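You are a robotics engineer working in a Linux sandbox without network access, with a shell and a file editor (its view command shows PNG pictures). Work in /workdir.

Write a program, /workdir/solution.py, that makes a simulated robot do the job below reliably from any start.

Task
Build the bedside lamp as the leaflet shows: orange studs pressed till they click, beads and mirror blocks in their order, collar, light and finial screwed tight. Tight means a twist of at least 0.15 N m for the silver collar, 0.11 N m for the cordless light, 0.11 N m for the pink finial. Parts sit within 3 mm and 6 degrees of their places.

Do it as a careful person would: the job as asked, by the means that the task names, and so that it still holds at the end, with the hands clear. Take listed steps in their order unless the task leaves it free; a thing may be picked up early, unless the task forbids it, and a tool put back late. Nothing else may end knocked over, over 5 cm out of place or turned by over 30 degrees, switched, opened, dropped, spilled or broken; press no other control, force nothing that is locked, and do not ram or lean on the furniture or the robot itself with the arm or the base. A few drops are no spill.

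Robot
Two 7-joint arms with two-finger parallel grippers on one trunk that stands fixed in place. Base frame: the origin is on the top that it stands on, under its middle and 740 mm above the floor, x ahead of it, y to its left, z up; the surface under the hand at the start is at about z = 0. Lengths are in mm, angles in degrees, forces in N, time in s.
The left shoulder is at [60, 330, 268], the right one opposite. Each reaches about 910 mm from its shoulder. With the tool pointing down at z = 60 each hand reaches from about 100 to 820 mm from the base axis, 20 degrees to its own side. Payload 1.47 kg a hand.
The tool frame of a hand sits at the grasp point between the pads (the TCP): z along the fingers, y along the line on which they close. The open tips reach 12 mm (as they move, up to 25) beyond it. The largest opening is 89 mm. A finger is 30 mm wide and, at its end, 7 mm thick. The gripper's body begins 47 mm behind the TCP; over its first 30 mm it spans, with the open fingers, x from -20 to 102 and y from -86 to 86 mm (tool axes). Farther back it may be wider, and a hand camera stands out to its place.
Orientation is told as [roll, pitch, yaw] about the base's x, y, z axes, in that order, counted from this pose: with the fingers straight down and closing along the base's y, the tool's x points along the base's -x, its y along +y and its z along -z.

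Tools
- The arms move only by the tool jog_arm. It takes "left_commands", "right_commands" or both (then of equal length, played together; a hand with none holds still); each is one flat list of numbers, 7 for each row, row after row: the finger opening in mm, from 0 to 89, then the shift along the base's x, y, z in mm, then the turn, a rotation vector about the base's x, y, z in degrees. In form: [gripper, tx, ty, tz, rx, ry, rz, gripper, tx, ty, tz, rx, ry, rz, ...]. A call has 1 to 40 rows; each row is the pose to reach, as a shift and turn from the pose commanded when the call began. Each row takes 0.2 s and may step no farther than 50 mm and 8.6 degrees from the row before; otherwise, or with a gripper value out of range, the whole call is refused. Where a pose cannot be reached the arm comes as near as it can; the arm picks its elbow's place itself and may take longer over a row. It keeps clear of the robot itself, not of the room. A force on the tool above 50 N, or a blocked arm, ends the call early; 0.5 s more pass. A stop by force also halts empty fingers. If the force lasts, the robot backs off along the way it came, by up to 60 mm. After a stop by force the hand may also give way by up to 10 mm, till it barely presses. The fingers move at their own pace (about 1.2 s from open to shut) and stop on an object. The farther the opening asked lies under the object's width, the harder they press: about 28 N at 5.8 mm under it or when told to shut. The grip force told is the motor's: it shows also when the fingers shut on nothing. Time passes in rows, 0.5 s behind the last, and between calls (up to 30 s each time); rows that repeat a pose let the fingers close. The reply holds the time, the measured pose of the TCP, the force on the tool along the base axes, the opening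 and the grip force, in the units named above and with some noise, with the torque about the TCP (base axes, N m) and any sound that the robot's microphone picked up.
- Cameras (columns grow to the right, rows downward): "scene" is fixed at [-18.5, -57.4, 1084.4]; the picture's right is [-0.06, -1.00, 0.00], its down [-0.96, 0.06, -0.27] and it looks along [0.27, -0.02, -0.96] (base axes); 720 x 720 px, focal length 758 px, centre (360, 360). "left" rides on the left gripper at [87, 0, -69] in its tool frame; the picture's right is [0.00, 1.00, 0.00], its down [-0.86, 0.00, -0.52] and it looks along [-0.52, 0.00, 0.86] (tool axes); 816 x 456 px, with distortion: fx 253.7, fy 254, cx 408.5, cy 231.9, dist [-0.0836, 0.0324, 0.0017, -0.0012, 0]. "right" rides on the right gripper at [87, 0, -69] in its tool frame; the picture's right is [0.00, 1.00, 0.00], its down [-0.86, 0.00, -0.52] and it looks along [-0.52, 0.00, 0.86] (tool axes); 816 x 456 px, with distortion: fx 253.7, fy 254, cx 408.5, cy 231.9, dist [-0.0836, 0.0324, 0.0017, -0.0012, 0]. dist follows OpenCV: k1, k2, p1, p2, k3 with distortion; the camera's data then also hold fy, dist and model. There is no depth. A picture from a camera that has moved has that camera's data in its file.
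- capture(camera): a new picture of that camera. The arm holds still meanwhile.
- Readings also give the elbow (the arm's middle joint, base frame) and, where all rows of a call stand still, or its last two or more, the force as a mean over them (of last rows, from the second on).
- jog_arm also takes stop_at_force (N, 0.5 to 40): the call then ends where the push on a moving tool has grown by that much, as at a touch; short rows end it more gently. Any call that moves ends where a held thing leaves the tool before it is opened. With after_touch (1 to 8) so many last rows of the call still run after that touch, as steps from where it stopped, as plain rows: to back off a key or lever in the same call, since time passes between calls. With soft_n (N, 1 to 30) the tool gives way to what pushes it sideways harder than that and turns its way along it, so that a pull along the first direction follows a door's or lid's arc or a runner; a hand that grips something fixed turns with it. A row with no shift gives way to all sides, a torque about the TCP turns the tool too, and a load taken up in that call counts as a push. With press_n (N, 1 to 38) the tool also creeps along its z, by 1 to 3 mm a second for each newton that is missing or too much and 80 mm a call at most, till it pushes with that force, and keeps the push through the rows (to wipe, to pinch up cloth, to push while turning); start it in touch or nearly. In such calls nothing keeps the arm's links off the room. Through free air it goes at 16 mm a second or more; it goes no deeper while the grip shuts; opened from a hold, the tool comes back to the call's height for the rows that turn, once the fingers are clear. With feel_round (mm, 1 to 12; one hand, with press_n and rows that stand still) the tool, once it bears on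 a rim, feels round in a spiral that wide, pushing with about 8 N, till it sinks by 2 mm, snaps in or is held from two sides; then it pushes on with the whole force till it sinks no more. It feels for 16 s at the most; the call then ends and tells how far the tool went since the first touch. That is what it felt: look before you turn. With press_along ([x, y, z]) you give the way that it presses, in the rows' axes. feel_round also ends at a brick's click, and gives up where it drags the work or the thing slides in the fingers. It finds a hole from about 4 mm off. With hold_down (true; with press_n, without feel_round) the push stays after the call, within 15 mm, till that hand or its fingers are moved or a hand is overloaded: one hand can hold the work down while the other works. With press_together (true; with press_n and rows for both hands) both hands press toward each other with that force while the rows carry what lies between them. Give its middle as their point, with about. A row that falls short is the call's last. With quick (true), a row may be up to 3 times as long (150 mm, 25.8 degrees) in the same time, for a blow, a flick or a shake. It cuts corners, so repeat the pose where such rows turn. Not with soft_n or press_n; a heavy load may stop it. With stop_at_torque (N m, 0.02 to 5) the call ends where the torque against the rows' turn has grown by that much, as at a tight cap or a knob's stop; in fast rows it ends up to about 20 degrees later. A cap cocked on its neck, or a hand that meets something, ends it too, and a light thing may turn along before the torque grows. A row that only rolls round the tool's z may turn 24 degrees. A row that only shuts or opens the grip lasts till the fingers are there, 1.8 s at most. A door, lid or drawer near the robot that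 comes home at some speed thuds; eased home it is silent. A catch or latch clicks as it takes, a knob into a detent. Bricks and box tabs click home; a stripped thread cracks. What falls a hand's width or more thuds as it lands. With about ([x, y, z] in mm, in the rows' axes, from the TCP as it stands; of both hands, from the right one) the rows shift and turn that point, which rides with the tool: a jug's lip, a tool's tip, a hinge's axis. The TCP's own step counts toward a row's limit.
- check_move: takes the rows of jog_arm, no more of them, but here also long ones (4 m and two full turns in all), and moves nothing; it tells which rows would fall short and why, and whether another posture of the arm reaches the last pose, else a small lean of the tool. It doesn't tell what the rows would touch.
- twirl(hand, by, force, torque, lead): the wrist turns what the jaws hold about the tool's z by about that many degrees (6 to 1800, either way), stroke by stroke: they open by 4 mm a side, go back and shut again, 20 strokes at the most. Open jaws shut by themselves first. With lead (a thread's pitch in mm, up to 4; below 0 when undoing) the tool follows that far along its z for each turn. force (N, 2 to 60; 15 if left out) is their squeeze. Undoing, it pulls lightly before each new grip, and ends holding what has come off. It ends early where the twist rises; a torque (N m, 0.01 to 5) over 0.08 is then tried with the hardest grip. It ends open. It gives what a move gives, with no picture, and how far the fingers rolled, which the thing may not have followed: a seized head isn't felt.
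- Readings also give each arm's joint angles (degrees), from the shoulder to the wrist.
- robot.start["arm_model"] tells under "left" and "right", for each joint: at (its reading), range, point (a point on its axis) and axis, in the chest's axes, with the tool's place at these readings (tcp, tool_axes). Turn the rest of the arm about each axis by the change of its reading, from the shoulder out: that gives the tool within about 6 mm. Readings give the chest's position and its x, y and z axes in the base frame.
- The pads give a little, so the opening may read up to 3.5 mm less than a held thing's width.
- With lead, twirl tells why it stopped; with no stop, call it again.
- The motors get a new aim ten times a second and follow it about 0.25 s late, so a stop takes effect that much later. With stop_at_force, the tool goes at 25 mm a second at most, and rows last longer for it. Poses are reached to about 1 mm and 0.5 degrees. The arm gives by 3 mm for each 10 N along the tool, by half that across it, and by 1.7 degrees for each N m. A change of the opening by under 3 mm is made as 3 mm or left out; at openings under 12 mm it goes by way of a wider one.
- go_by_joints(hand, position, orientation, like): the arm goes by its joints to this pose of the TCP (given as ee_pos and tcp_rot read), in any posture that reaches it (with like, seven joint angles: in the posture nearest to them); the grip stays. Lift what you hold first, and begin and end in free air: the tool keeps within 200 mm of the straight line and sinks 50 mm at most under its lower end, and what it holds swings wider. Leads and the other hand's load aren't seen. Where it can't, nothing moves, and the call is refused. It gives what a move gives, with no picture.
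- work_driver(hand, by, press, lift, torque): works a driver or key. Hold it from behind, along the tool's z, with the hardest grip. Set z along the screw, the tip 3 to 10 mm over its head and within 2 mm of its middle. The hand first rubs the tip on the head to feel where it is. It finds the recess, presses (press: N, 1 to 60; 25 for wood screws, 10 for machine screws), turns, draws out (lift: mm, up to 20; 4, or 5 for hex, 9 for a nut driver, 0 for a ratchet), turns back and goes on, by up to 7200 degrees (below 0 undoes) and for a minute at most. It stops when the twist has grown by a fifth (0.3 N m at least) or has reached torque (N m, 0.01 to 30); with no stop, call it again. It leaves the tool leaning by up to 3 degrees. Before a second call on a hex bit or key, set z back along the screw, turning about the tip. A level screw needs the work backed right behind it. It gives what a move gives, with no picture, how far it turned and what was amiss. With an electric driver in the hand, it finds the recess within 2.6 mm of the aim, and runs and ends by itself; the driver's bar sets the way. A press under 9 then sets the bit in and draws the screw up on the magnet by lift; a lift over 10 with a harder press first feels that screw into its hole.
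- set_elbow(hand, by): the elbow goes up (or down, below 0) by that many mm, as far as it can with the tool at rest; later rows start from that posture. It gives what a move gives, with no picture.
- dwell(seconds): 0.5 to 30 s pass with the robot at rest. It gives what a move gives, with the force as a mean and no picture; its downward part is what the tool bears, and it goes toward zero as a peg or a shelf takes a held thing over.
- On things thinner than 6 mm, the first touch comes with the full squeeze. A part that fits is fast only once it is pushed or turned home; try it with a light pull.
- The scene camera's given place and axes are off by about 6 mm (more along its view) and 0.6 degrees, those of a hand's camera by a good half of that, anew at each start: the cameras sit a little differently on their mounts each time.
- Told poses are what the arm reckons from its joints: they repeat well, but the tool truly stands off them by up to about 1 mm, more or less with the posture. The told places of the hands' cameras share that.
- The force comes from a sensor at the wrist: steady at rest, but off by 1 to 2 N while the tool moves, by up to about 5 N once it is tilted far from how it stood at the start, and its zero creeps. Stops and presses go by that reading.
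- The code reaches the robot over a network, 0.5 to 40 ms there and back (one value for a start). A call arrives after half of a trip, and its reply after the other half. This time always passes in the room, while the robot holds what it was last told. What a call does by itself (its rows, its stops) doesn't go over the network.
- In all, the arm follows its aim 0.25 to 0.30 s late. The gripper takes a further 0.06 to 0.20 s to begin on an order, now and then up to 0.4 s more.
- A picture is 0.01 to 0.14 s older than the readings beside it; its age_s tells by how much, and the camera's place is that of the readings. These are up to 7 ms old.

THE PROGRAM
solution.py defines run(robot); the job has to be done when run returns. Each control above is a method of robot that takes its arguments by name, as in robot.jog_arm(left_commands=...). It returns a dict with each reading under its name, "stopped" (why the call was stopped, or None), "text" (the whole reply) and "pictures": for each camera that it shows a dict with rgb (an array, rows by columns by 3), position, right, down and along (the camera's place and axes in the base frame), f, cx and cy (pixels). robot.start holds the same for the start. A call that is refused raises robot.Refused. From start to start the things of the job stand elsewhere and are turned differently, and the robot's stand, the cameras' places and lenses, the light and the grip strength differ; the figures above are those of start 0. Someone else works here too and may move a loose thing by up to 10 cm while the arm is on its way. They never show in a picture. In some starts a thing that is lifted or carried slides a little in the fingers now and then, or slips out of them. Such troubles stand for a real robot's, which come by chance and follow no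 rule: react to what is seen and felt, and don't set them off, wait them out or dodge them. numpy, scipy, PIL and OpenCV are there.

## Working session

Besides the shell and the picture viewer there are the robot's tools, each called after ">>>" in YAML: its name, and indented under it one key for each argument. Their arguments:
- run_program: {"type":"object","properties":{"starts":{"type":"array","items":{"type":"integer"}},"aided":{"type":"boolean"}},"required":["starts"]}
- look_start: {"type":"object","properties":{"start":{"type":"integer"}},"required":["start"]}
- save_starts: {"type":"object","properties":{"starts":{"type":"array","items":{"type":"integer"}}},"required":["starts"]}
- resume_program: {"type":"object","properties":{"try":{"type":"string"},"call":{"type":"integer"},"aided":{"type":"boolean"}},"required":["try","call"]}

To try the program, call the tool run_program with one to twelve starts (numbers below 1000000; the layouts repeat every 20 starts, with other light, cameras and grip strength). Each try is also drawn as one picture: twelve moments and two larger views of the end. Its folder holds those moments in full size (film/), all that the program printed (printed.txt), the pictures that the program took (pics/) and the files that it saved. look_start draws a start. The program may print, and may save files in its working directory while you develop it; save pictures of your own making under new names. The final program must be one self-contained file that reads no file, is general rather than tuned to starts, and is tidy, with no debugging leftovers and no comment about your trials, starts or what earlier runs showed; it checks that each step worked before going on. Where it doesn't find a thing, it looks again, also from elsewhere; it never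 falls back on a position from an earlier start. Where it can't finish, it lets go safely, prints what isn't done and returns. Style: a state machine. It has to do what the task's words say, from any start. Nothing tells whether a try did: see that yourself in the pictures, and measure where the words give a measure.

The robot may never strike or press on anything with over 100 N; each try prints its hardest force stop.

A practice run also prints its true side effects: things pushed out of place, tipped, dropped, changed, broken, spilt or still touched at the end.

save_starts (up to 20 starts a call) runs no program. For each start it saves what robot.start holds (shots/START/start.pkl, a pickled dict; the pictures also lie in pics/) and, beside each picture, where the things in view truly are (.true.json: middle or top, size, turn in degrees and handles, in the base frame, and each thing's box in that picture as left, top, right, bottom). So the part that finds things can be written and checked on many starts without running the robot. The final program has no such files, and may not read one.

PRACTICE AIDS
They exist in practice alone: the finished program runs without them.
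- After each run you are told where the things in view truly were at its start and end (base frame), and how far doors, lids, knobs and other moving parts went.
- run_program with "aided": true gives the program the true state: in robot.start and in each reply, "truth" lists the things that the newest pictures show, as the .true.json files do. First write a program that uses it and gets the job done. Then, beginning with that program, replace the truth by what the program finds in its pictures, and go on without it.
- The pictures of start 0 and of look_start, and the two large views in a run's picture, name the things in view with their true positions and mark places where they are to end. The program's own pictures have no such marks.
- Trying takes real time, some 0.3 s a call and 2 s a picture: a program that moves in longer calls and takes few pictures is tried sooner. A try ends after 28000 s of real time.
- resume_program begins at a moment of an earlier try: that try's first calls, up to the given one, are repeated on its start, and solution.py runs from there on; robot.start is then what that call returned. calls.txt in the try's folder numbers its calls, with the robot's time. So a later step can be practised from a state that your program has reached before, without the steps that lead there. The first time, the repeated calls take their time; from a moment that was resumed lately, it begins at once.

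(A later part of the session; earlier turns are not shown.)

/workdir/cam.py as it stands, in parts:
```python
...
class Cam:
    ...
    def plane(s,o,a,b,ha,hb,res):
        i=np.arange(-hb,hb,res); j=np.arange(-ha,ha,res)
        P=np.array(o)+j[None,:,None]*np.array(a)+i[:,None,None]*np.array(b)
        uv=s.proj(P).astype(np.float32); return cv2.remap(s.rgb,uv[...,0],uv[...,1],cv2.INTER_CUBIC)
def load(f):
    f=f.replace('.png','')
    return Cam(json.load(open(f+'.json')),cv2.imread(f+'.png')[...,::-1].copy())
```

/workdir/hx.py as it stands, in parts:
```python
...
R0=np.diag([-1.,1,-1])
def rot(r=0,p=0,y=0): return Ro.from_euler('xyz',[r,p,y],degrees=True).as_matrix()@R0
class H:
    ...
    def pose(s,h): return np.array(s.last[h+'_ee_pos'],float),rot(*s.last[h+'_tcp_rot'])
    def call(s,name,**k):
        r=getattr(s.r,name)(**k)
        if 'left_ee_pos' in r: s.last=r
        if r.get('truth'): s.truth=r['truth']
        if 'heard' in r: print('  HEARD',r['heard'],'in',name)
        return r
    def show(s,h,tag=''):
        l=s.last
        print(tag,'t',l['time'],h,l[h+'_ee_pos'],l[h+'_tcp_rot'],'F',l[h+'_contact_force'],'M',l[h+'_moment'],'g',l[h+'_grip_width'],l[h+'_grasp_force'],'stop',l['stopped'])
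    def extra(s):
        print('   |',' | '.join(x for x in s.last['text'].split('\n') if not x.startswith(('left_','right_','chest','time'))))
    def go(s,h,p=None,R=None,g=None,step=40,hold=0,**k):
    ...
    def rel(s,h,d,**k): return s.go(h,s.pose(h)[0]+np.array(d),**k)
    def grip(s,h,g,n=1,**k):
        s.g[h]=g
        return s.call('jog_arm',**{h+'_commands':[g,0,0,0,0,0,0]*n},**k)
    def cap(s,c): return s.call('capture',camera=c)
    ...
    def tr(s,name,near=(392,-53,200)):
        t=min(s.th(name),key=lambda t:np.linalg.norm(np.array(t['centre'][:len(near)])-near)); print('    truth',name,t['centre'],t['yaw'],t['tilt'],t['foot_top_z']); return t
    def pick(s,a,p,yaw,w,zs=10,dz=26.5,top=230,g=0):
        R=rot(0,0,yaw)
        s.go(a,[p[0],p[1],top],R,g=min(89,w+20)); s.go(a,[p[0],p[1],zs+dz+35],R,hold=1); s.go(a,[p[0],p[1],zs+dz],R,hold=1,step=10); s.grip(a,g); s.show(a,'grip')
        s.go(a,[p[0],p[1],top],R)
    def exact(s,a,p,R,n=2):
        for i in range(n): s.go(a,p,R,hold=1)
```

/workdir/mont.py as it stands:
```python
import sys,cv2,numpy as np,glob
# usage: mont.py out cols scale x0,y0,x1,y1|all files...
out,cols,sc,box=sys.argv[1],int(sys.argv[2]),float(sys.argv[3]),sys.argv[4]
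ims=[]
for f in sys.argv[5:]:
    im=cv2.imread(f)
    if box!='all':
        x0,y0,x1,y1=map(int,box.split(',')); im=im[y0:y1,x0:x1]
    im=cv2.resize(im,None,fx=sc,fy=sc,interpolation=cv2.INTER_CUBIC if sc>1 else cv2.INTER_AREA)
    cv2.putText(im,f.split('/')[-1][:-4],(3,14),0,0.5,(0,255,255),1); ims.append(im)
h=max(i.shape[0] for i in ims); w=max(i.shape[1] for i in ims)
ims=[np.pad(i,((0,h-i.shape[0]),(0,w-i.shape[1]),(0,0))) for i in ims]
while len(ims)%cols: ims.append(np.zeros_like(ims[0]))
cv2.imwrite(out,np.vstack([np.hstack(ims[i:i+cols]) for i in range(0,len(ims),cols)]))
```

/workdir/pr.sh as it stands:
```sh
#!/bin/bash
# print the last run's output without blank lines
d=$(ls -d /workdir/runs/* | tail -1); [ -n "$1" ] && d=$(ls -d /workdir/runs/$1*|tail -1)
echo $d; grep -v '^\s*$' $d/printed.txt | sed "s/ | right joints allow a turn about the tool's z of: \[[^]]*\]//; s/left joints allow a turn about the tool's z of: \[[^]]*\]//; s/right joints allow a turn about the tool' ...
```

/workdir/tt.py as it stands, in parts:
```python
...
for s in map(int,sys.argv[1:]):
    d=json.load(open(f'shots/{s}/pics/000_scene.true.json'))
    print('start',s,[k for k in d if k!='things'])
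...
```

View /tmp/b.png

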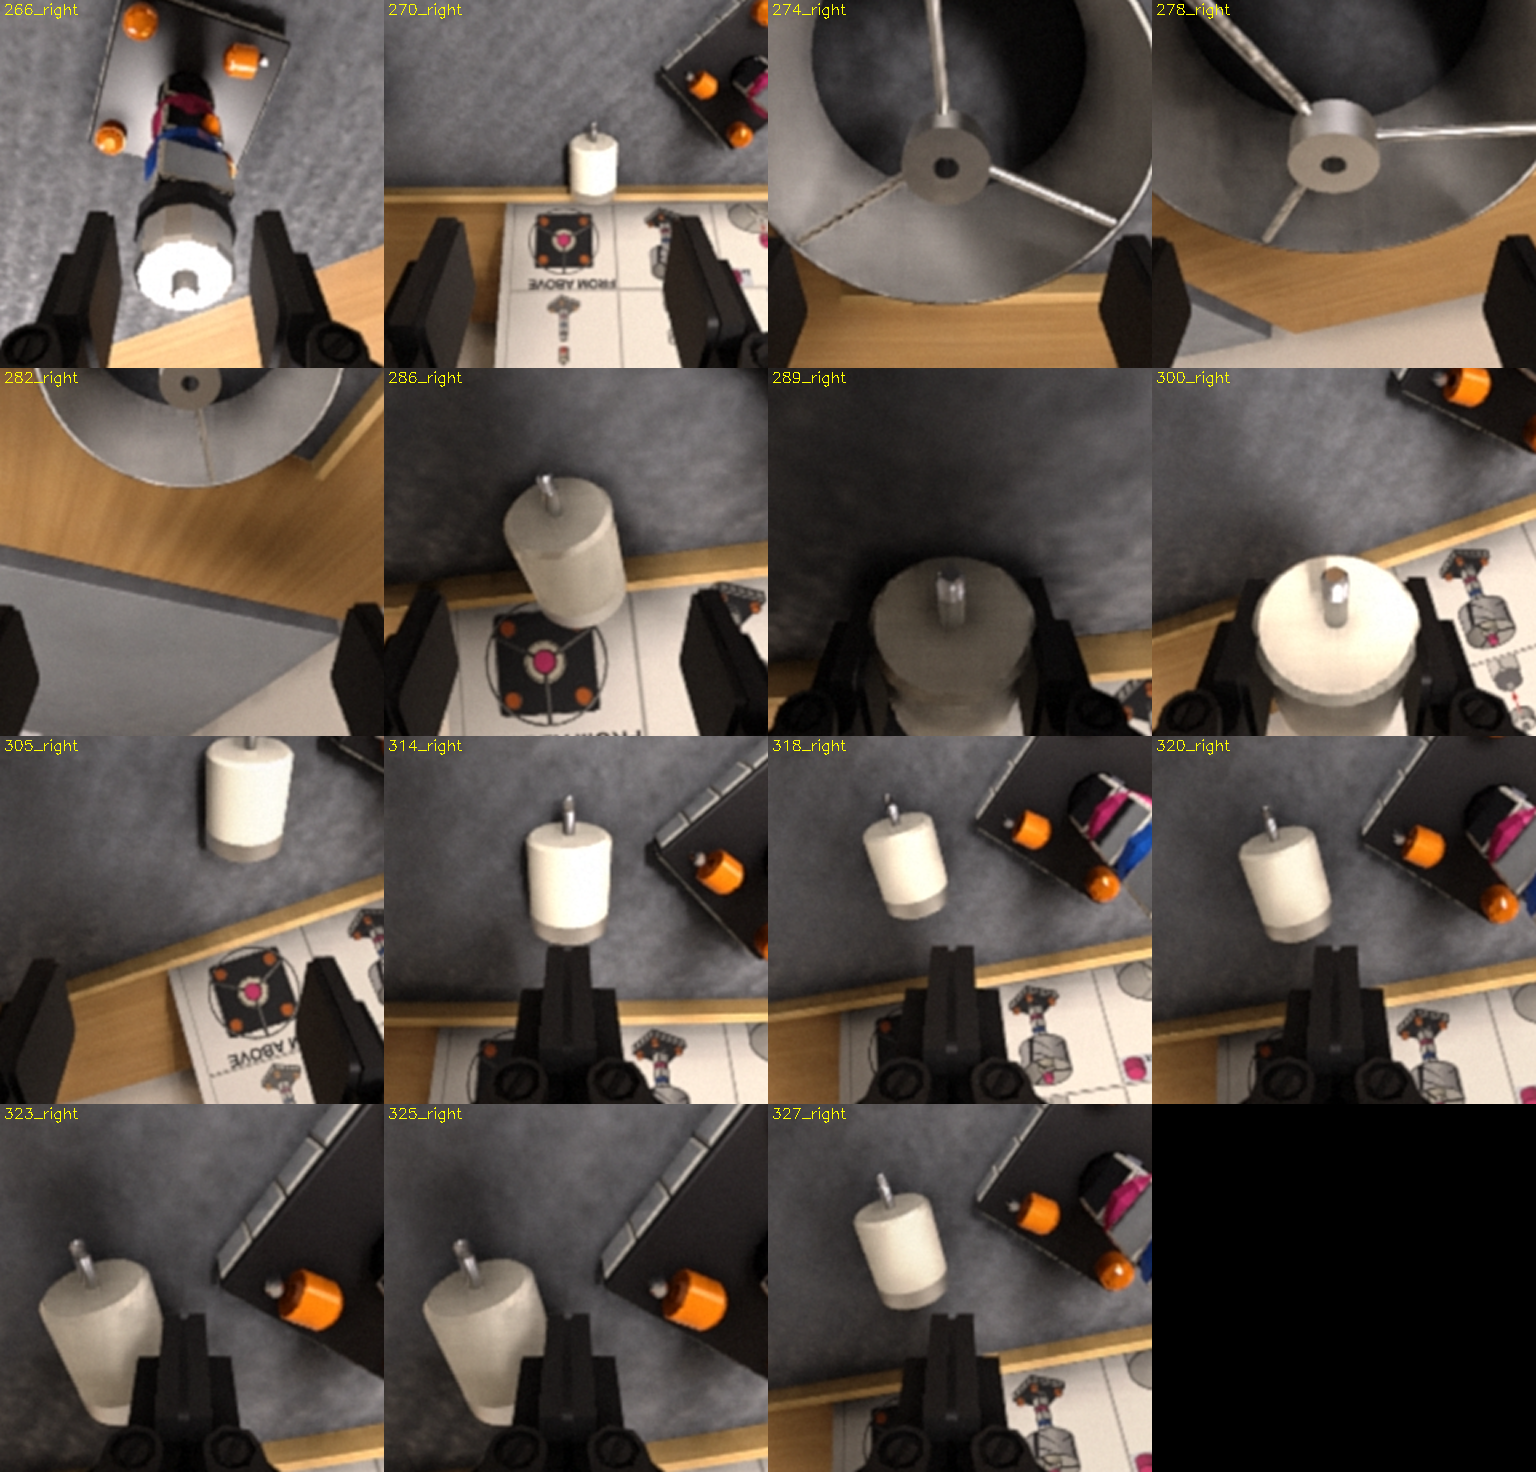

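```bash
cd /workdir
cat > solution.py <<'E'
import sys; sys.path.insert(0,'/workdir')
from hx import *
def run(robot):
    h=H(robot); a='right'; B=np.array([393,-52.])
    h.go(a,[393,-52,280],g=60); h.go(a,[380,-200,280],rot(0,0,60)); h.go(a,[380,-200,280],rot())
    h.go(a,[400,-200,200],rot(0,0,-10))
    R=rot(0,-20,-10); ax=-R[:,2]; u=np.array([np.cos(np.radians(170)),np.sin(np.radians(170)),0]); c=np.array([472,-177,29.])
    p=c+ax*10
    h.go(a,p+ax*60,R,g=70,hold=1); h.go(a,p,R,step=10,hold=1); h.grip(a,0); h.show(a,'grip')
    h.go(a,p+[-60,0,130],R)
    T=Ro.from_rotvec(np.cross(u,[0,0,1])*np.pi/2).as_matrix()
    Z=Ro.from_euler('z',-45,degrees=True).as_matrix(); R2=Z@T@R; off=Z@T@(p-c)
    q=np.array([330,-250,10+36.5])+off
    h.go(a,q+[0,0,130],R2); h.show(a,'over'); h.go(a,q+[0,0,10],R2,hold=1); h.cap(a); h.tr('cordless light'); h.rel(a,[0,0,-20],stop_at_force=3,step=2); h.show(a,'down')
    if not h.last['stopped']: return
    h.grip(a,70); h.go(a,h.pose(a)[0]-R2[:,2]*50); h.cap(a); h.cap('scene'); t=h.tr('cordless light'); h.rel(a,[0,0,120])
    h.go(a,[330,-250,230],rot()); h.show(a,'back'); h.go(a,[350,-250,110],rot(),g=89); h.cap(a); 
    h.pick(a,t['centre'],0,42,dz=58,top=290); h.cap(a); h.tr('cordless light')
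    R=rot(0,0,-45); h.go(a,[*B,290],R); h.exact(a,[*B,260],R); h.cap(a)
    def screw(name,tq,lead):
        h.rel(a,[0,0,-24],stop_at_force=3,step=2); h.show(a,'touch'); h.cap(a); h.tr(name)
        h.grip(a,0,n=5,press_n=8,feel_round=3); h.show(a,'feel'); h.extra(); h.cap(a); h.tr(name)
        for i in range(3):
            h.call('twirl',hand=a,by=900,force=25,torque=tq,lead=lead); h.show(a,'twirl'); h.extra(); h.cap(a); h.tr(name); h.tr('lamp base'); h.tr('silver collar')
            if h.last['stopped']: break
        h.rel(a,[0,0,40]); h.cap(a); h.rel(a,[0,0,60])
    screw('cordless light',0.16,1.5)
    h.go(a,[391,-300,340],rot(0,0,60)); h.go(a,[391,-424,200],rot(),g=0)
    h.go(a,[391,-424,125],rot()); h.rel(a,[0,0,-20],stop_at_force=2,step=1); h.show(a,'hub top'); h.rel(a,[0,0,10])
    h.go(a,[391-30,-424-2,125],rot(0,0,90-0)); h.rel(a,[0,0,-30],stop_at_force=2,step=1); h.show(a,'spoke top'); h.rel(a,[0,0,30])
    h.go(a,[391,-424,200],rot(),g=60); h.cap(a); h.tr('lamp shade')
    print('\n'*2000)
E
```

```text
(no output)
```

>>> resume_program:
  try: "009_start0"
  call: 225
  aided: true

```text
start 0: the program ran to its end; ended at 473 s after 49 calls; force stops 5, the hardest at 666 N; side effects: pressed on wally- with the arm or base; picture: runs/011_start0/film.png
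truly, at the start (base frame, mm): lamp base middle [392.0, -53.0, 93.0], turned -45.0 degrees; black bead middle [271.0, 321.0, 17.0], turned -154.0 degrees; mirror block middle [439.0, 188.0, 24.0], turned -124.0 degrees; pink bead middle [218.0, -6.0, 17.0], turned 21.0 degrees; mirror block middle [324.0, 130.0, 24.0], turned 0.0 degrees; blue bead middle [183.0, -154.0, 13.0], turned -90.0 degrees; mirror block middle [390.0, 95.0, 24.0], turned 177.0 degrees; black bead middle [403.0, 266.0, 17.0], turned -40.0 degrees; lamp shade middle [391.0, -424.0, 51.0], turned -146.0 degrees; orange gem stud middle [282.0, -274.0, 19.0], turned 90.0 degrees; orange gem stud middle [173.0, 20.0, 9.0], turned 35.0 degrees; orange gem stud middle [296.0, 23.0, 19.0], turned -5.0 degrees; orange gem stud middle [358.0, -184.0, 19.0], turned -32.0 degrees; silver collar middle [217.0, -451.0, 22.0], turned 150.0 degrees; cordless light middle [472.0, -186.0, 31.0], turned 170.0 degrees; pink finial middle [369.0, 185.0, 21.0], turned -119.0 degrees
truly, at the end (base frame, mm): lamp base middle [393.0, -52.0, 93.0], turned -45.0 degrees; black bead middle [392.0, -52.0, 161.0], turned 158.0 degrees; mirror block middle [392.0, -52.0, 141.0], turned -135.0 degrees; pink bead middle [392.0, -52.0, 79.0], turned -13.0 degrees; mirror block middle [393.0, -52.0, 59.0], turned -43.0 degrees; blue bead middle [392.0, -52.0, 120.0], turned -135.0 degrees; mirror block middle [392.0, -52.0, 100.0], turned 136.0 degrees; black bead middle [392.0, -52.0, 38.0], turned -83.0 degrees; lamp shade middle [396.0, -444.0, 51.0], turned -151.0 degrees; orange gem stud middle [342.0, -52.0, 41.0], turned 79.0 degrees; orange gem stud middle [443.0, -52.0, 41.0], turned 34.0 degrees; orange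 gem stud middle [393.0, -1.0, 41.0], turned -35.0 degrees; orange gem stud middle [400.0, -91.0, 40.0], turned -35.0 degrees; silver collar middle [393.0, -52.0, 180.0], turned 85.0 degrees; cordless light middle [650.0, -316.0, 21.0], turned -163.0 degrees; pink finial middle [369.0, 185.0, 21.0], turned -119.0 degrees
stopped in row 1 (right hand): the force on the tool changed by as much as was asked; the commanded pose now lies on the row's line, as far along as the tool got
spoke top t 471.2 right [540.1, -325.7, 475.1] [139.0, -61.7, 1.0] F [0.0, -0.4, -1.8] M [0.07, 0.1, -0.05] g 40.7 27.7 stop stopped in row 2 (right hand): the arm was blocked (hand on something outside); the commanded pose is now the measured one
  HEARD thud in jog_arm
    truth lamp shade [396.0, -444.0, 51.0] -151.0 0 [10.0, 92.0]
```

```bash
cd /workdir; ./pr.sh; d=$(ls -d runs/*|tail -1); tail -1 $d/calls.txt; F=$(ls $d/pics/*right.png | grep -v /000_); python3 mont.py /tmp/b.png 5 1.25 290,120,530,400 $F
```

```text
/workdir/runs/011_start0
grip t 424.7 right [467.9, -176.8, 39.2] [-0.1, -20, -9.8] F [-3.6, -1.9, 3] M [0.06, -0.06, 0.03] g 38.4 27.5 stop None
over t 429.2 right [336.6, -258.6, 180.2] [-0.3, 69.9, -55.3] F [-0.2, -0.4, -1.5] M [0.09, 0.05, -0.06] g 38.4 26.8 stop None
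    truth cordless light [337, -253, 65] -33 9 [24, 105]
down t 431.8 right [340.9, -260.6, 72] [-0.3, 58.8, -56.4] F [-1.5, 3.5, 7.2] M [-0.91, -0.44, 0.02] g 38.4 26.4 stop stopped in row 2 (right hand): FORCE
    truth cordless light [342, -261, 47] -35 0 [10, 83]
back t 439.4 right [330.2, -250.4, 229.5] [0.1, 0.5, -0.1] F [0.1, -0.5, -0.9] M [0.05, 0.02, 0] g 69.5 0.1 stop None
grip t 447.2 right [342.7, -261.3, 67.8] [0.1, 0.2, -0.1] F [-0.1, -0.1, -0.1] M [0.08, 0.08, 0.02] g 40.7 27.8 stop None
    truth cordless light [341, -260, 269] -34 0 [232, 306]
touch t 453.9 right [377.7, -115.7, 283.5] [0.1, 0.1, -31.2] F [0, -0.4, -1.1] M [0.05, -0.02, 0] g 40.7 27.4 stop None
    truth cordless light [377, -115, 262] -65 0 [226, 299]
feel t 458.9 right [474.3, -227.3, 291.2] [-2.2, 19.6, -43.3] F [129.3, -92.2, 18.9] M [11.48, 15.58, -2.49] g 40.7 27.8 stop stopped in row 5 (right hand): the force on the tool passed its limit at 160 N (the readings are from after the stop)
   | right hand out of reach, approached as far as the arm can: row 1, 2, 3, 4, 5 (row 1: the arm would meet the robot's body; short by 0 mm and 0 degrees) | stopped in row 5 (right hand): the force on the tool passed its limit at 160 N (the readings are from after the stop)
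    truth cordless light [468, -223, 272] -78 20 [227, 316]
twirl t 460.2 right [555.5, -345.9, 411.6] [45.8, 24.3, -3] F [102.5, -51.8, -47.9] M [7.23, 5.17, 8.86] g 40.7 28.1 stop the arm was blocked
   | stopped: the arm was blocked| fingers rolled: 0 | strokes: 0
    truth cordless light [550, -330, 398] -36 50 [353, 442]
    truth lamp base [393, -52, 93] -45 0 [10, 177]
    truth silver collar [393, -52, 180] 85 0 [168, 192]
hub top t 467.8 right [542.6, -326.6, 481.2] [140.2, -60.4, -0.3] F [3, 1.1, -1.4] M [0.18, -0.24, 0.1] g 40.7 27.7 stop stopped in row 1 (right hand): FORCE
spoke top t 471.2 right [540.1, -325.7, 475.1] [139, -61.7, 1] F [0, -0.4, -1.8] M [0.07, 0.1, -0.05] g 40.7 27.7 stop stopped in row 2 (right hand): the arm was blocked (hand on something outside)
  HEARD thud in jog_arm
    truth lamp shade [396, -444, 51] -151 0 [10, 92]
274 473.3 s capture
```

View /tmp/b.png

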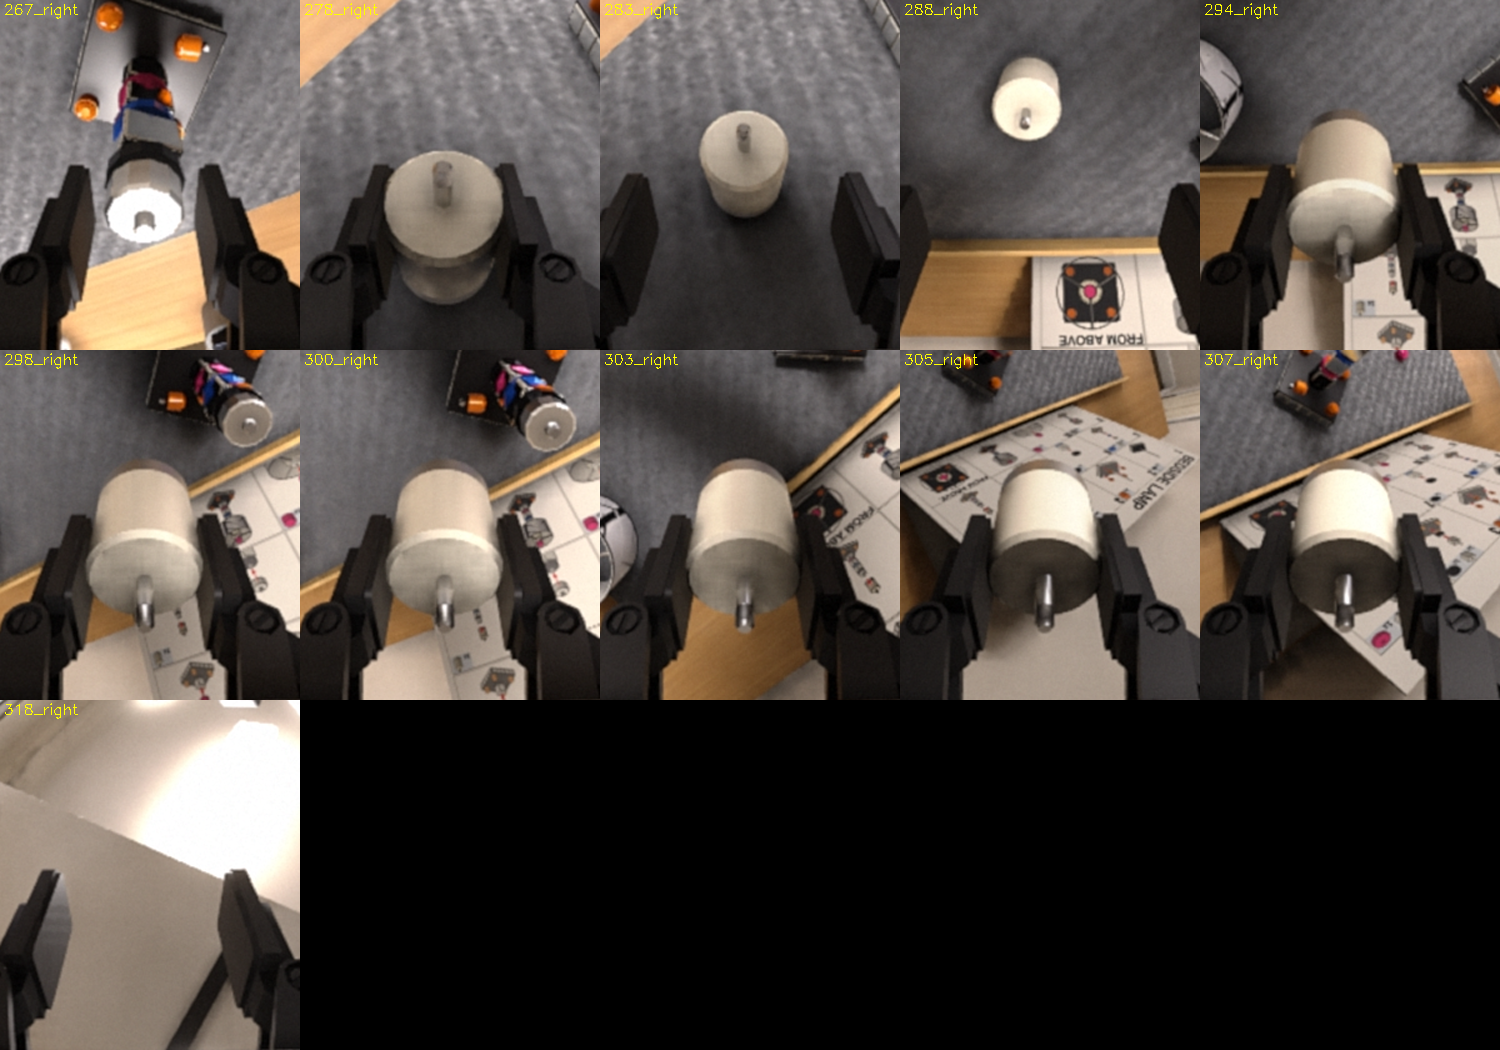

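```bash
cd /workdir
ls runs/011_start0/film; python3 mont.py /tmp/b.png 3 1.2 120,0,520,400 runs/011_start0/film/{03,04,05,06,07,08}*; ls -la runs/011_start0/ | head -20; sed -n 232,258p runs/011_start0/calls.txt | tr '\n' ';'
```

```text
00_411s.png
01_411s.png
02_434s.png
03_434s.png
04_434s.png
05_435s.png
06_435s.png
07_459s.png
08_459s.png
09_459s.png
10_473s.png
11_473s.png
total 924
drwxr-xr-x  4 agent agent   4096 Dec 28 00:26 .
drwxr-xr-x 12 agent agent   4096 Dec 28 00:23 ..
-rw-r--r--  1 agent agent   5296 Jan  1  1970 calls.txt
drwxr-xr-x  2 agent agent   4096 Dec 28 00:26 film
-rw-r--r--  1 agent agent 908500 Jan  1  1970 film.png
drwxr-xr-x  2 agent agent   4096 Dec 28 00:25 pics
-rw-r--r--  1 agent agent   5135 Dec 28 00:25 printed.txt
-rw-r--r--  1 agent agent   2232 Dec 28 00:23 solution.py
232 424.7 s jog_arm;233 426.1 s jog_arm;234 429.2 s jog_arm;235 430.8 s jog_arm;236 430.8 s capture;237 431.8 s jog_arm;238 434.4 s jog_arm;239 435.3 s jog_arm;240 435.3 s capture;241 435.4 s capture;242 436.5 s jog_arm;243 439.4 s jog_arm;244 440.6 s jog_arm;245 440.6 s capture;246 441.9 s jog_arm;247 444.2 s jog_arm;248 445.8 s jog_arm;249 447.2 s jog_arm;250 448.9 s jog_arm;251 448.9 s capture;252 450.7 s jog_arm;253 451.5 s jog_arm;254 452.3 s jog_arm;255 452.3 s capture;256 453.9 s jog_arm;257 453.9 s capture;258 458.9 s jog_arm;
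```

View /tmp/b.png

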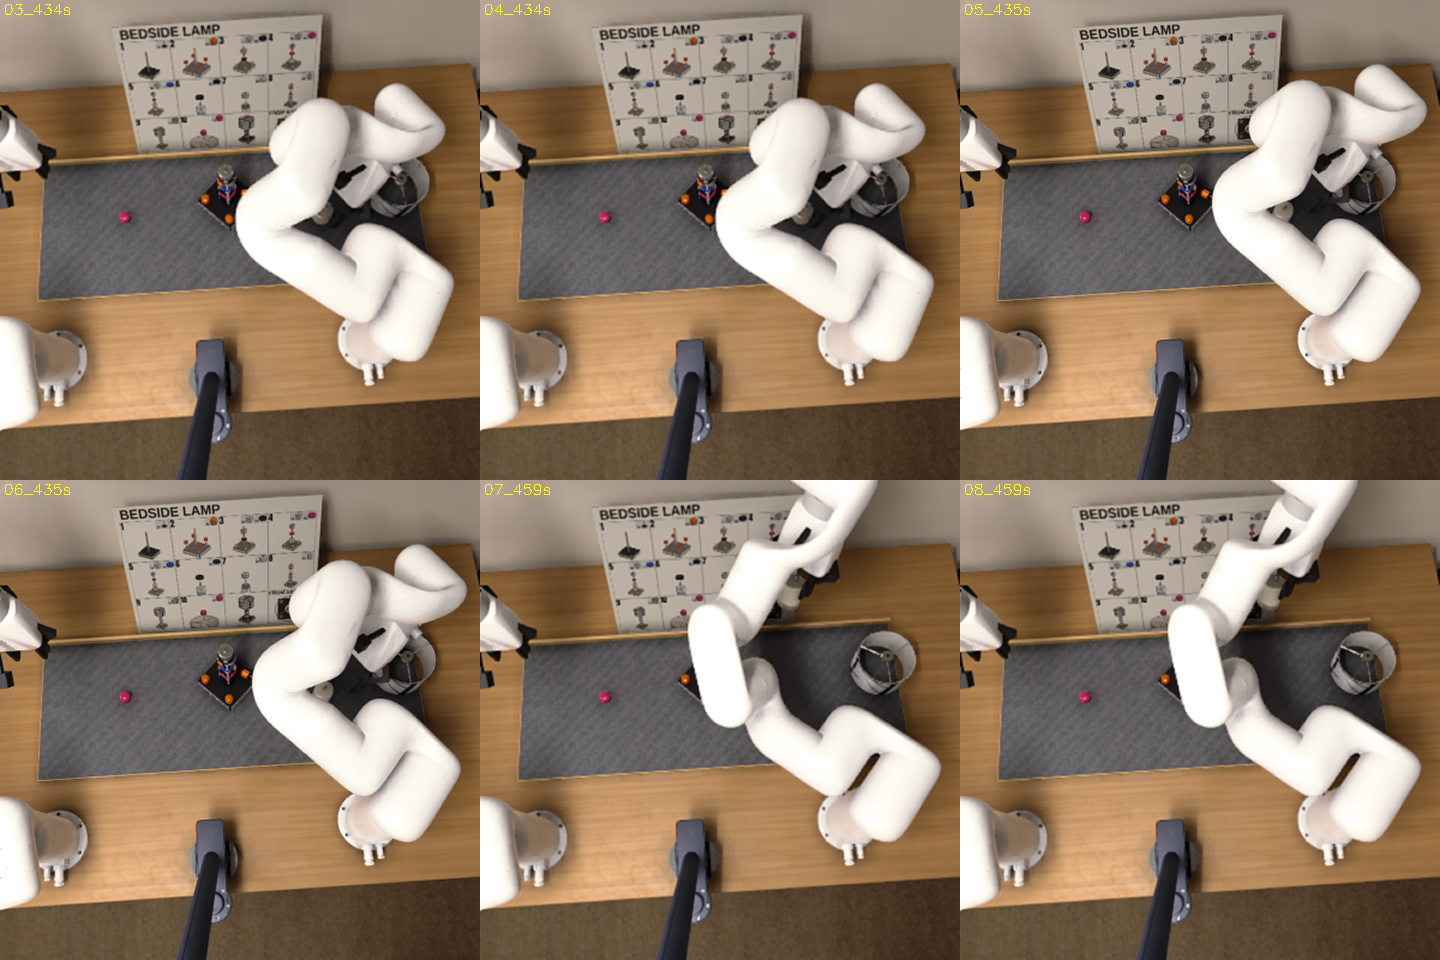

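```bash
cd /workdir; python3 - <<'E'
from cam import *
def grid(im,x0,x1,y0,y1,res,step):
    im=im.copy()
    for x in range(int(np.ceil(x0/step))*step,int(x1),step): p=int((x-x0)/res); cv2.line(im,(p,0),(p,im.shape[0]),(0,160,255)); cv2.putText(im,str(x),(p+1,10),0,.35,(255,0,0))
    for y in range(int(np.ceil(y0/step))*step,int(y1),step): p=int((y1-y)/res); cv2.line(im,(0,p),(im.shape[1],p),(0,160,255)); cv2.putText(im,str(y),(0,p-1),0,.35,(255,0,0))
    return im
o=[]
for s in (5,13):
    c=load(f'shots/{s}/pics/000_scene.png'); o.append(grid(c.plane([-20,0,130],[1,0,0],[0,0,-1],150,150,.75),-170,130,-20,280,.75,50))
c=load('shots/11/pics/000_scene.png'); o.append(grid(c.plane([-20,0,115],[1,0,0],[0,-1,0],150,150,.75),-170,130,-150,150,.75,50))
o2=[]
for s in (3,11,12,16):
    c=load(f'shots/{s}/pics/000_scene.png'); o2.append(grid(c.plane([300,0,10],[1,0,0],[0,-1,0],375,750,2.5),-75,675,-750,750,2.5,100))
cv2.imwrite('/tmp/a.png',np.vstack([np.hstack(o),np.hstack(o2)])[...,::-1])
import pickle
for s in range(20):
    L=[t for c in ('scene','left','right') for t in json.load(open(f'shots/{s}/pics/000_{c}.true.json'))['things'] if t['name']=='leaflet']
    b=[t for t in json.load(open(f'shots/{s}/pics/000_scene.true.json'))['things'] if t['name']=='lamp base'][0]
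    print(s,[(t['centre'],t['yaw'],t['tilt']) for t in L[:1]],end='; ')
E
```

```text
0 []; 1 []; 2 []; 3 []; 4 []; 5 [([627.0, 45.0, 133.0], -90.0, 0)]; 6 []; 7 []; 8 []; 9 []; 10 []; 11 []; 12 []; 13 []; 14 []; 15 []; 16 []; 17 []; 18 []; 19 []; 
```

View /tmp/a.png

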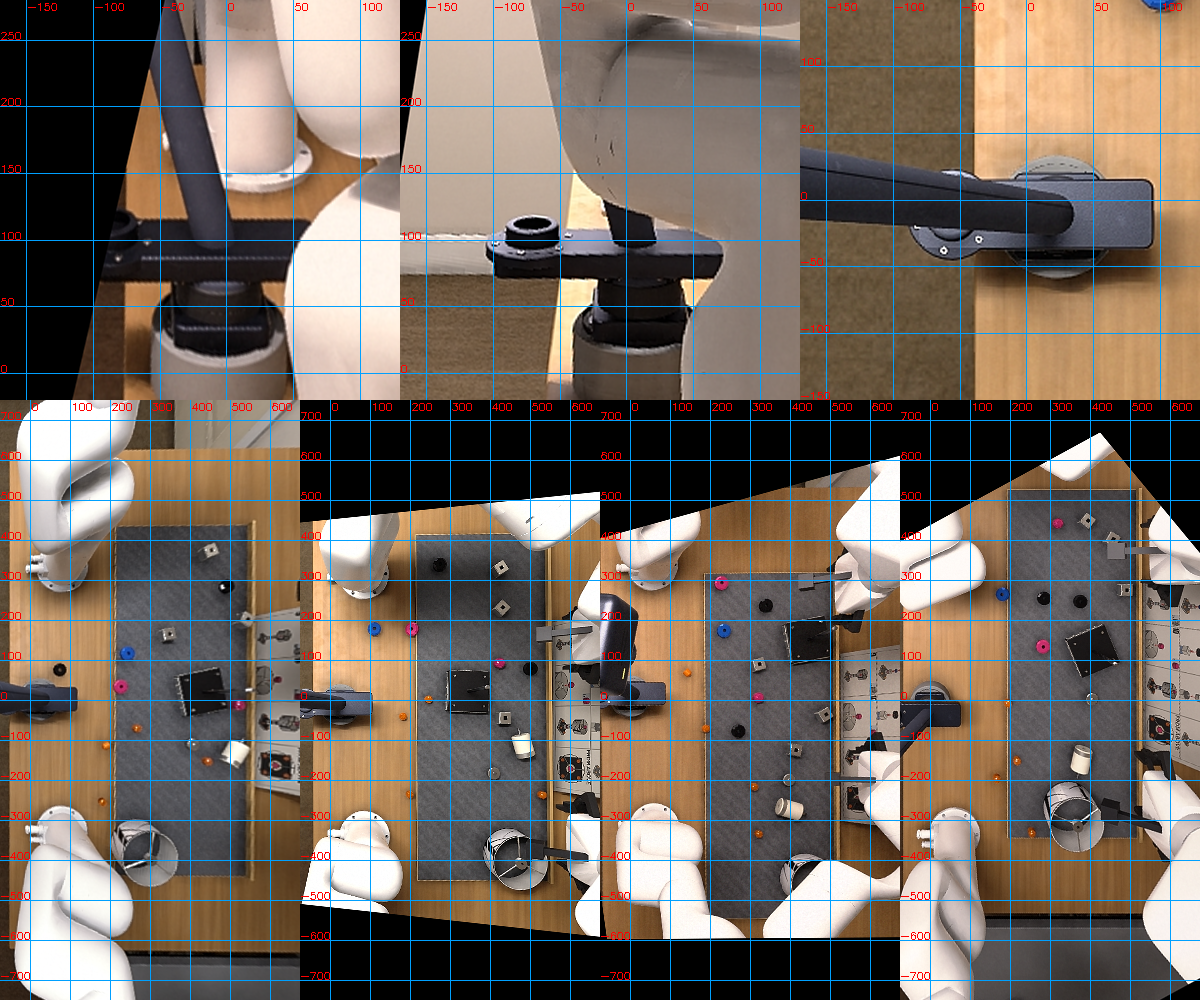

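```bash
cd /workdir
cat > kin.py <<'E'
import numpy as np
from scipy.spatial.transform import Rotation as Ro
class Kin:
    def __init__(s,m,chest):
        s.at=np.array(m['at']); s.rng=np.array(m['range']); s.pt=np.array(m['point'])+chest; s.ax=np.array(m['axis']); s.ax/=np.linalg.norm(s.ax,axis=1)[:,None]
        s.tcp=np.array(m['tcp'])+chest; s.R=np.array(m['tool_axes']).T
    def fk(s,q):
        R=np.eye(3); t=np.zeros(3); P=[];A=[]
        for i in range(7):
            p=R@s.pt[i]+t; a=R@s.ax[i]; P.append(p); A.append(a)
            Q=Ro.from_rotvec(a*np.radians(q[i]-s.at[i])).as_matrix(); R=Q@R; t=Q@(t-p)+p
        return R@s.tcp+t,R@s.R,np.array(P),np.array(A)
    def ik(s,p,R,q0,pref=None,n=150):
        q=np.array(q0,float)
        for it in range(n):
            t,Rc,P,A=s.fk(q); e=np.r_[(p-t)/300,Ro.from_matrix(R@Rc.T).as_rotvec()]
            J=np.vstack([np.cross(A,t-P).T/300,A.T]); Ji=J.T@np.linalg.inv(J@J.T+1e-4*np.eye(6)); d=Ji@e
            if pref is not None: d+=(np.eye(7)-Ji@J)@(np.radians(pref-q)*np.array([0,0,1,0,.3,0,0]))*.3
            d*=min(1,.3/np.abs(d).max()); q=np.clip(q+np.degrees(d),s.rng[:,0],s.rng[:,1])
        return q,np.abs(e).max()
E
python3 - <<'E'
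import pickle,numpy as np
from kin import *
np.set_printoptions(precision=1,suppress=True)
st=pickle.load(open('/workdir/shots/0/start.pkl','rb'))
for h in ('left','right'):
    k=Kin(st['arm_model'][h],np.array(st['chest position']))
    t,R,P,A=k.fk(np.zeros(7)); print(h,t,R.T.round(2).tolist()); print(np.c_[P,A])
    for p in ([350,-300,300],[350,0,300],[350,300,300]):
        for q0 in ([0,0,0,100,0,80,0],):
            print(p,k.ik(np.array(p),np.diag([-1.,1,-1]),q0,np.zeros(7)))
E
```

```text
left [ -41.1  330.1 1150.2] [[-1.0, 0.0, -0.0], [-0.0, -1.0, 0.0], [-0.0, 0.0, 1.0]]
[[  60.   330.1  267.8    0.     0.    -1. ]
 [  60.   330.1  267.8   -0.     1.     0. ]
 [  60.   330.1  560.8    0.    -0.    -1. ]
 [ 112.5  330.1  560.8    0.     1.    -0. ]
 [  34.9  330.1  903.4    0.    -0.    -1. ]
 [  34.9  330.1  903.4    0.     1.    -0. ]
 [ -41.1  330.1 1000.4    0.    -0.    -1. ]]
[350, -300, 300] (array([ 65.6,  63.8, -10.4,   7.6,   9.9, 108.3, 175. ]), np.float64(1.187298388817395))
[350, 0, 300] (array([ 22.9,  -8.5,  24. , 113.5,   3.6,  74.3, 175. ]), np.float64(0.8846414623316811))
[350, 300, 300] (array([ -6.8, -37.8,   9.4, 137.6,   5.8,  79.9, 175. ]), np.float64(0.08052859701371277))
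right [ -41.  -330.  1150.1] [[-1.0, 0.0, -0.0], [-0.0, -1.0, -0.0], [0.0, -0.0, 1.0]]
[[  60.  -329.9  267.8    0.     0.     1. ]
 [  60.  -329.9  267.8   -0.     1.     0. ]
 [  60.  -329.9  560.9    0.     0.     1. ]
 [ 112.5 -329.9  560.8    0.     1.    -0. ]
 [  35.1 -329.9  903.3   -0.    -0.     1. ]
 [  35.1 -329.9  903.3    0.     1.     0. ]
 [ -41.  -329.9 1000.3    0.    -0.     1. ]]
[350, -300, 300] (array([ -6.8, -37.8,   9.4, 137.6,   5.8,  79.9, 175. ]), np.float64(0.08032960219573043))
[350, 0, 300] (array([ 22.8,  -8.5,  24.1, 113.5,   3.6,  74.4, 175. ]), np.float64(0.8840208962802911))
[350, 300, 300] (array([ 66.4,  58.3,  -8.9,  17.8,   7.8, 103.7, 175. ]), np.float64(1.2091219239468196))
```

```bash
cd /workdir; sed -i 's/q=np.clip(q+np.degrees(d),s.rng\[:,0\],s.rng\[:,1\])/q=q+np.degrees(d); q[6]=(q[6]+180)%360-180; q[:6]=np.clip(q[:6],s.rng[:6,0],s.rng[:6,1])/' kin.py
cat >> hx.py <<'E'
    def gbj(s,a,p,R,q0=None,pref=np.zeros(7)):
        from kin import Kin
        k=Kin(s.r.start['arm_model'][a],np.array(s.r.start['chest position']))
        sg=1 if a=='right' else -1
        if q0 is None: q0=[sg*np.degrees(np.arctan2(p[1]+330*sg,p[0]-60)),0,0,110,0,70,0]
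        q,e=k.ik(np.array(p,float),R,q0,pref)
        o=Ro.from_matrix(R@R0.T).as_euler('xyz',degrees=True); t=s.last['time']
        try:
            s.call('go_by_joints',hand=a,position=[float(x) for x in p],orientation=[float(x) for x in o],like=[float(x) for x in q])
            print('gbj',np.round(p),np.round(o),'ik',np.round(q),round(e,3),'->',s.last[a+'_joint angles'],s.last[a+'_ee_pos'],s.last[a+'_tcp_rot'],'dt',round(s.last['time']-t,1),s.last['stopped']); return True
        except s.r.Refused as ex: print('gbj',np.round(p),np.round(o),'ik',np.round(q),round(e,3),'REFUSED',ex); return False
    def j(s,a,tag): print('   ',tag,s.last[a+'_joint angles'],s.last[a+'_ee_pos'],s.last[a+'_tcp_rot'],[v for k,v in s.last.items() if 'out of reach' in k],s.last['stopped'])
E
cat > solution.py <<'E'
import sys; sys.path.insert(0,'/workdir')
from hx import *
def run(robot):
    h=H(robot); a='right'
    h.gbj('left',[250,520,330],rot(0,0,200)); h.extra()
    for p,y in (([330,-300],180),([330,-300],90),([330,-250],-40),([300,60],180),([480,-250],140)):
        if h.gbj(a,[*p,330],rot(0,0,y)):
            h.go(a,[*p,80]); h.j(a,'down'); h.go(a,[*p,330]); h.j(a,'up')
    h.gbj(a,[330,-250,330],rot(0,0,180))
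    h.go(a,R=rot(0,0,90)); h.j(a,'yaw90'); h.go(a,R=rot(0,0,180)); h.j(a,'yaw180')
    h.go(a,[330,50,330]); h.j(a,'side'); h.go(a,[330,-250,330]); h.j(a,'back')
    for p in ([260,-330],[230,-330],[200,-330]):
        if h.gbj(a,[*p,150],rot(0,0,180)): h.go(a,[*p,50]); h.j(a,'down'); h.go(a,[*p,150]); h.j(a,'up')
    for t in (20,35,50):
        R=rot(0,-t,180); p=np.array([200,-330,50.]); ax=-R[:,2]
        if h.gbj(a,p+ax*60,R): h.go(a,p); h.j(a,'down'); h.go(a,p+ax*60); h.j(a,'up')
    print('\n'*2000)
E
```

```text
(no output)
```

>>> run_program:
  starts: [9]

```text
start 9: the program ran to its end; ended at 82 s after 39 calls; force stops 0; side effects: none; picture: runs/012_start9/film.png
truly, at the start (base frame, mm): lamp base middle [310.0, -77.0, 93.0], turned -90.0 degrees; black bead middle [200.0, -141.0, 17.0], turned 142.0 degrees; mirror block middle [385.0, 165.0, 24.0], turned -58.0 degrees; pink bead middle [193.0, 1.0, 17.0], turned 158.0 degrees; mirror block middle [393.0, 43.0, 24.0], turned -118.0 degrees; blue bead middle [246.0, 289.0, 17.0], turned 132.0 degrees; mirror block middle [338.0, 7.0, 24.0], turned 36.0 degrees; black bead middle [447.0, 112.0, 17.0], turned 150.0 degrees; lamp shade middle [390.0, -452.0, 51.0], turned 55.0 degrees; orange gem stud middle [242.0, 27.0, 19.0], turned 143.0 degrees; orange gem stud middle [298.0, -156.0, 19.0], turned -48.0 degrees; orange gem stud middle [171.0, -297.0, 9.0], turned -157.0 degrees; orange gem stud middle [447.0, -322.0, 19.0], turned -62.0 degrees; silver collar middle [371.0, -224.0, 22.0], turned 171.0 degrees; cordless light middle [448.0, -190.0, 31.0], turned 49.0 degrees; pink finial middle [440.0, -137.0, 21.0], turned -176.0 degrees
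truly, at the end (base frame, mm): lamp base middle [310.0, -77.0, 93.0], turned -90.0 degrees; black bead middle [200.0, -141.0, 17.0], turned 142.0 degrees; mirror block middle [385.0, 165.0, 24.0], turned -58.0 degrees; pink bead middle [193.0, 1.0, 17.0], turned 158.0 degrees; mirror block middle [393.0, 43.0, 24.0], turned -118.0 degrees; blue bead middle [246.0, 289.0, 17.0], turned 132.0 degrees; mirror block middle [338.0, 7.0, 24.0], turned 36.0 degrees; black bead middle [447.0, 112.0, 17.0], turned 150.0 degrees; lamp shade middle [390.0, -452.0, 51.0], turned 55.0 degrees; orange gem stud middle [242.0, 27.0, 19.0], turned 143.0 degrees; orange gem stud middle [298.0, -156.0, 19.0], turned -48.0 degrees; orange gem stud middle [154.0, -367.0, 9.0], turned -155.0 degrees; orange gem stud middle [447.0, -322.0, 19.0], turned -62.0 degrees; silver collar middle [371.0, -224.0, 22.0], turned 171.0 degrees; cordless light middle [448.0, -190.0, 31.0], turned 49.0 degrees; pink finial middle [440.0, -137.0, 21.0], turned -176.0 degrees
34.9, 179.9] [] None
    up [0.2, -14.2, -0.1, 155.6, 0.2, 73.4, 0.1] [234.8, -329.0, 99.5] [-0.1, -34.8, 179.9] [] None
gbj [ 246. -330.   89.] [  0. -50. 180.] ik [ -0.   5.  -0. 143.  -0.  82.  -0.] 0.0 -> [0.0, 5.2, -0.2, 142.9, 0.0, 81.8, 0.0] [245.6, -330.6, 88.4] [0.1, -49.9, 179.8] dt 1.2 None
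    down [0.1, 5.1, -0.1, 152.6, 0.1, 72.2, 0.1] [199.5, -329.6, 50.4] [0.1, -50.0, 179.8] [] None
    up [0.1, 5.2, -0.1, 142.8, 0.0, 81.9, 0.1] [246.1, -330.0, 88.5] [0.0, -49.9, 179.8] [] None
```

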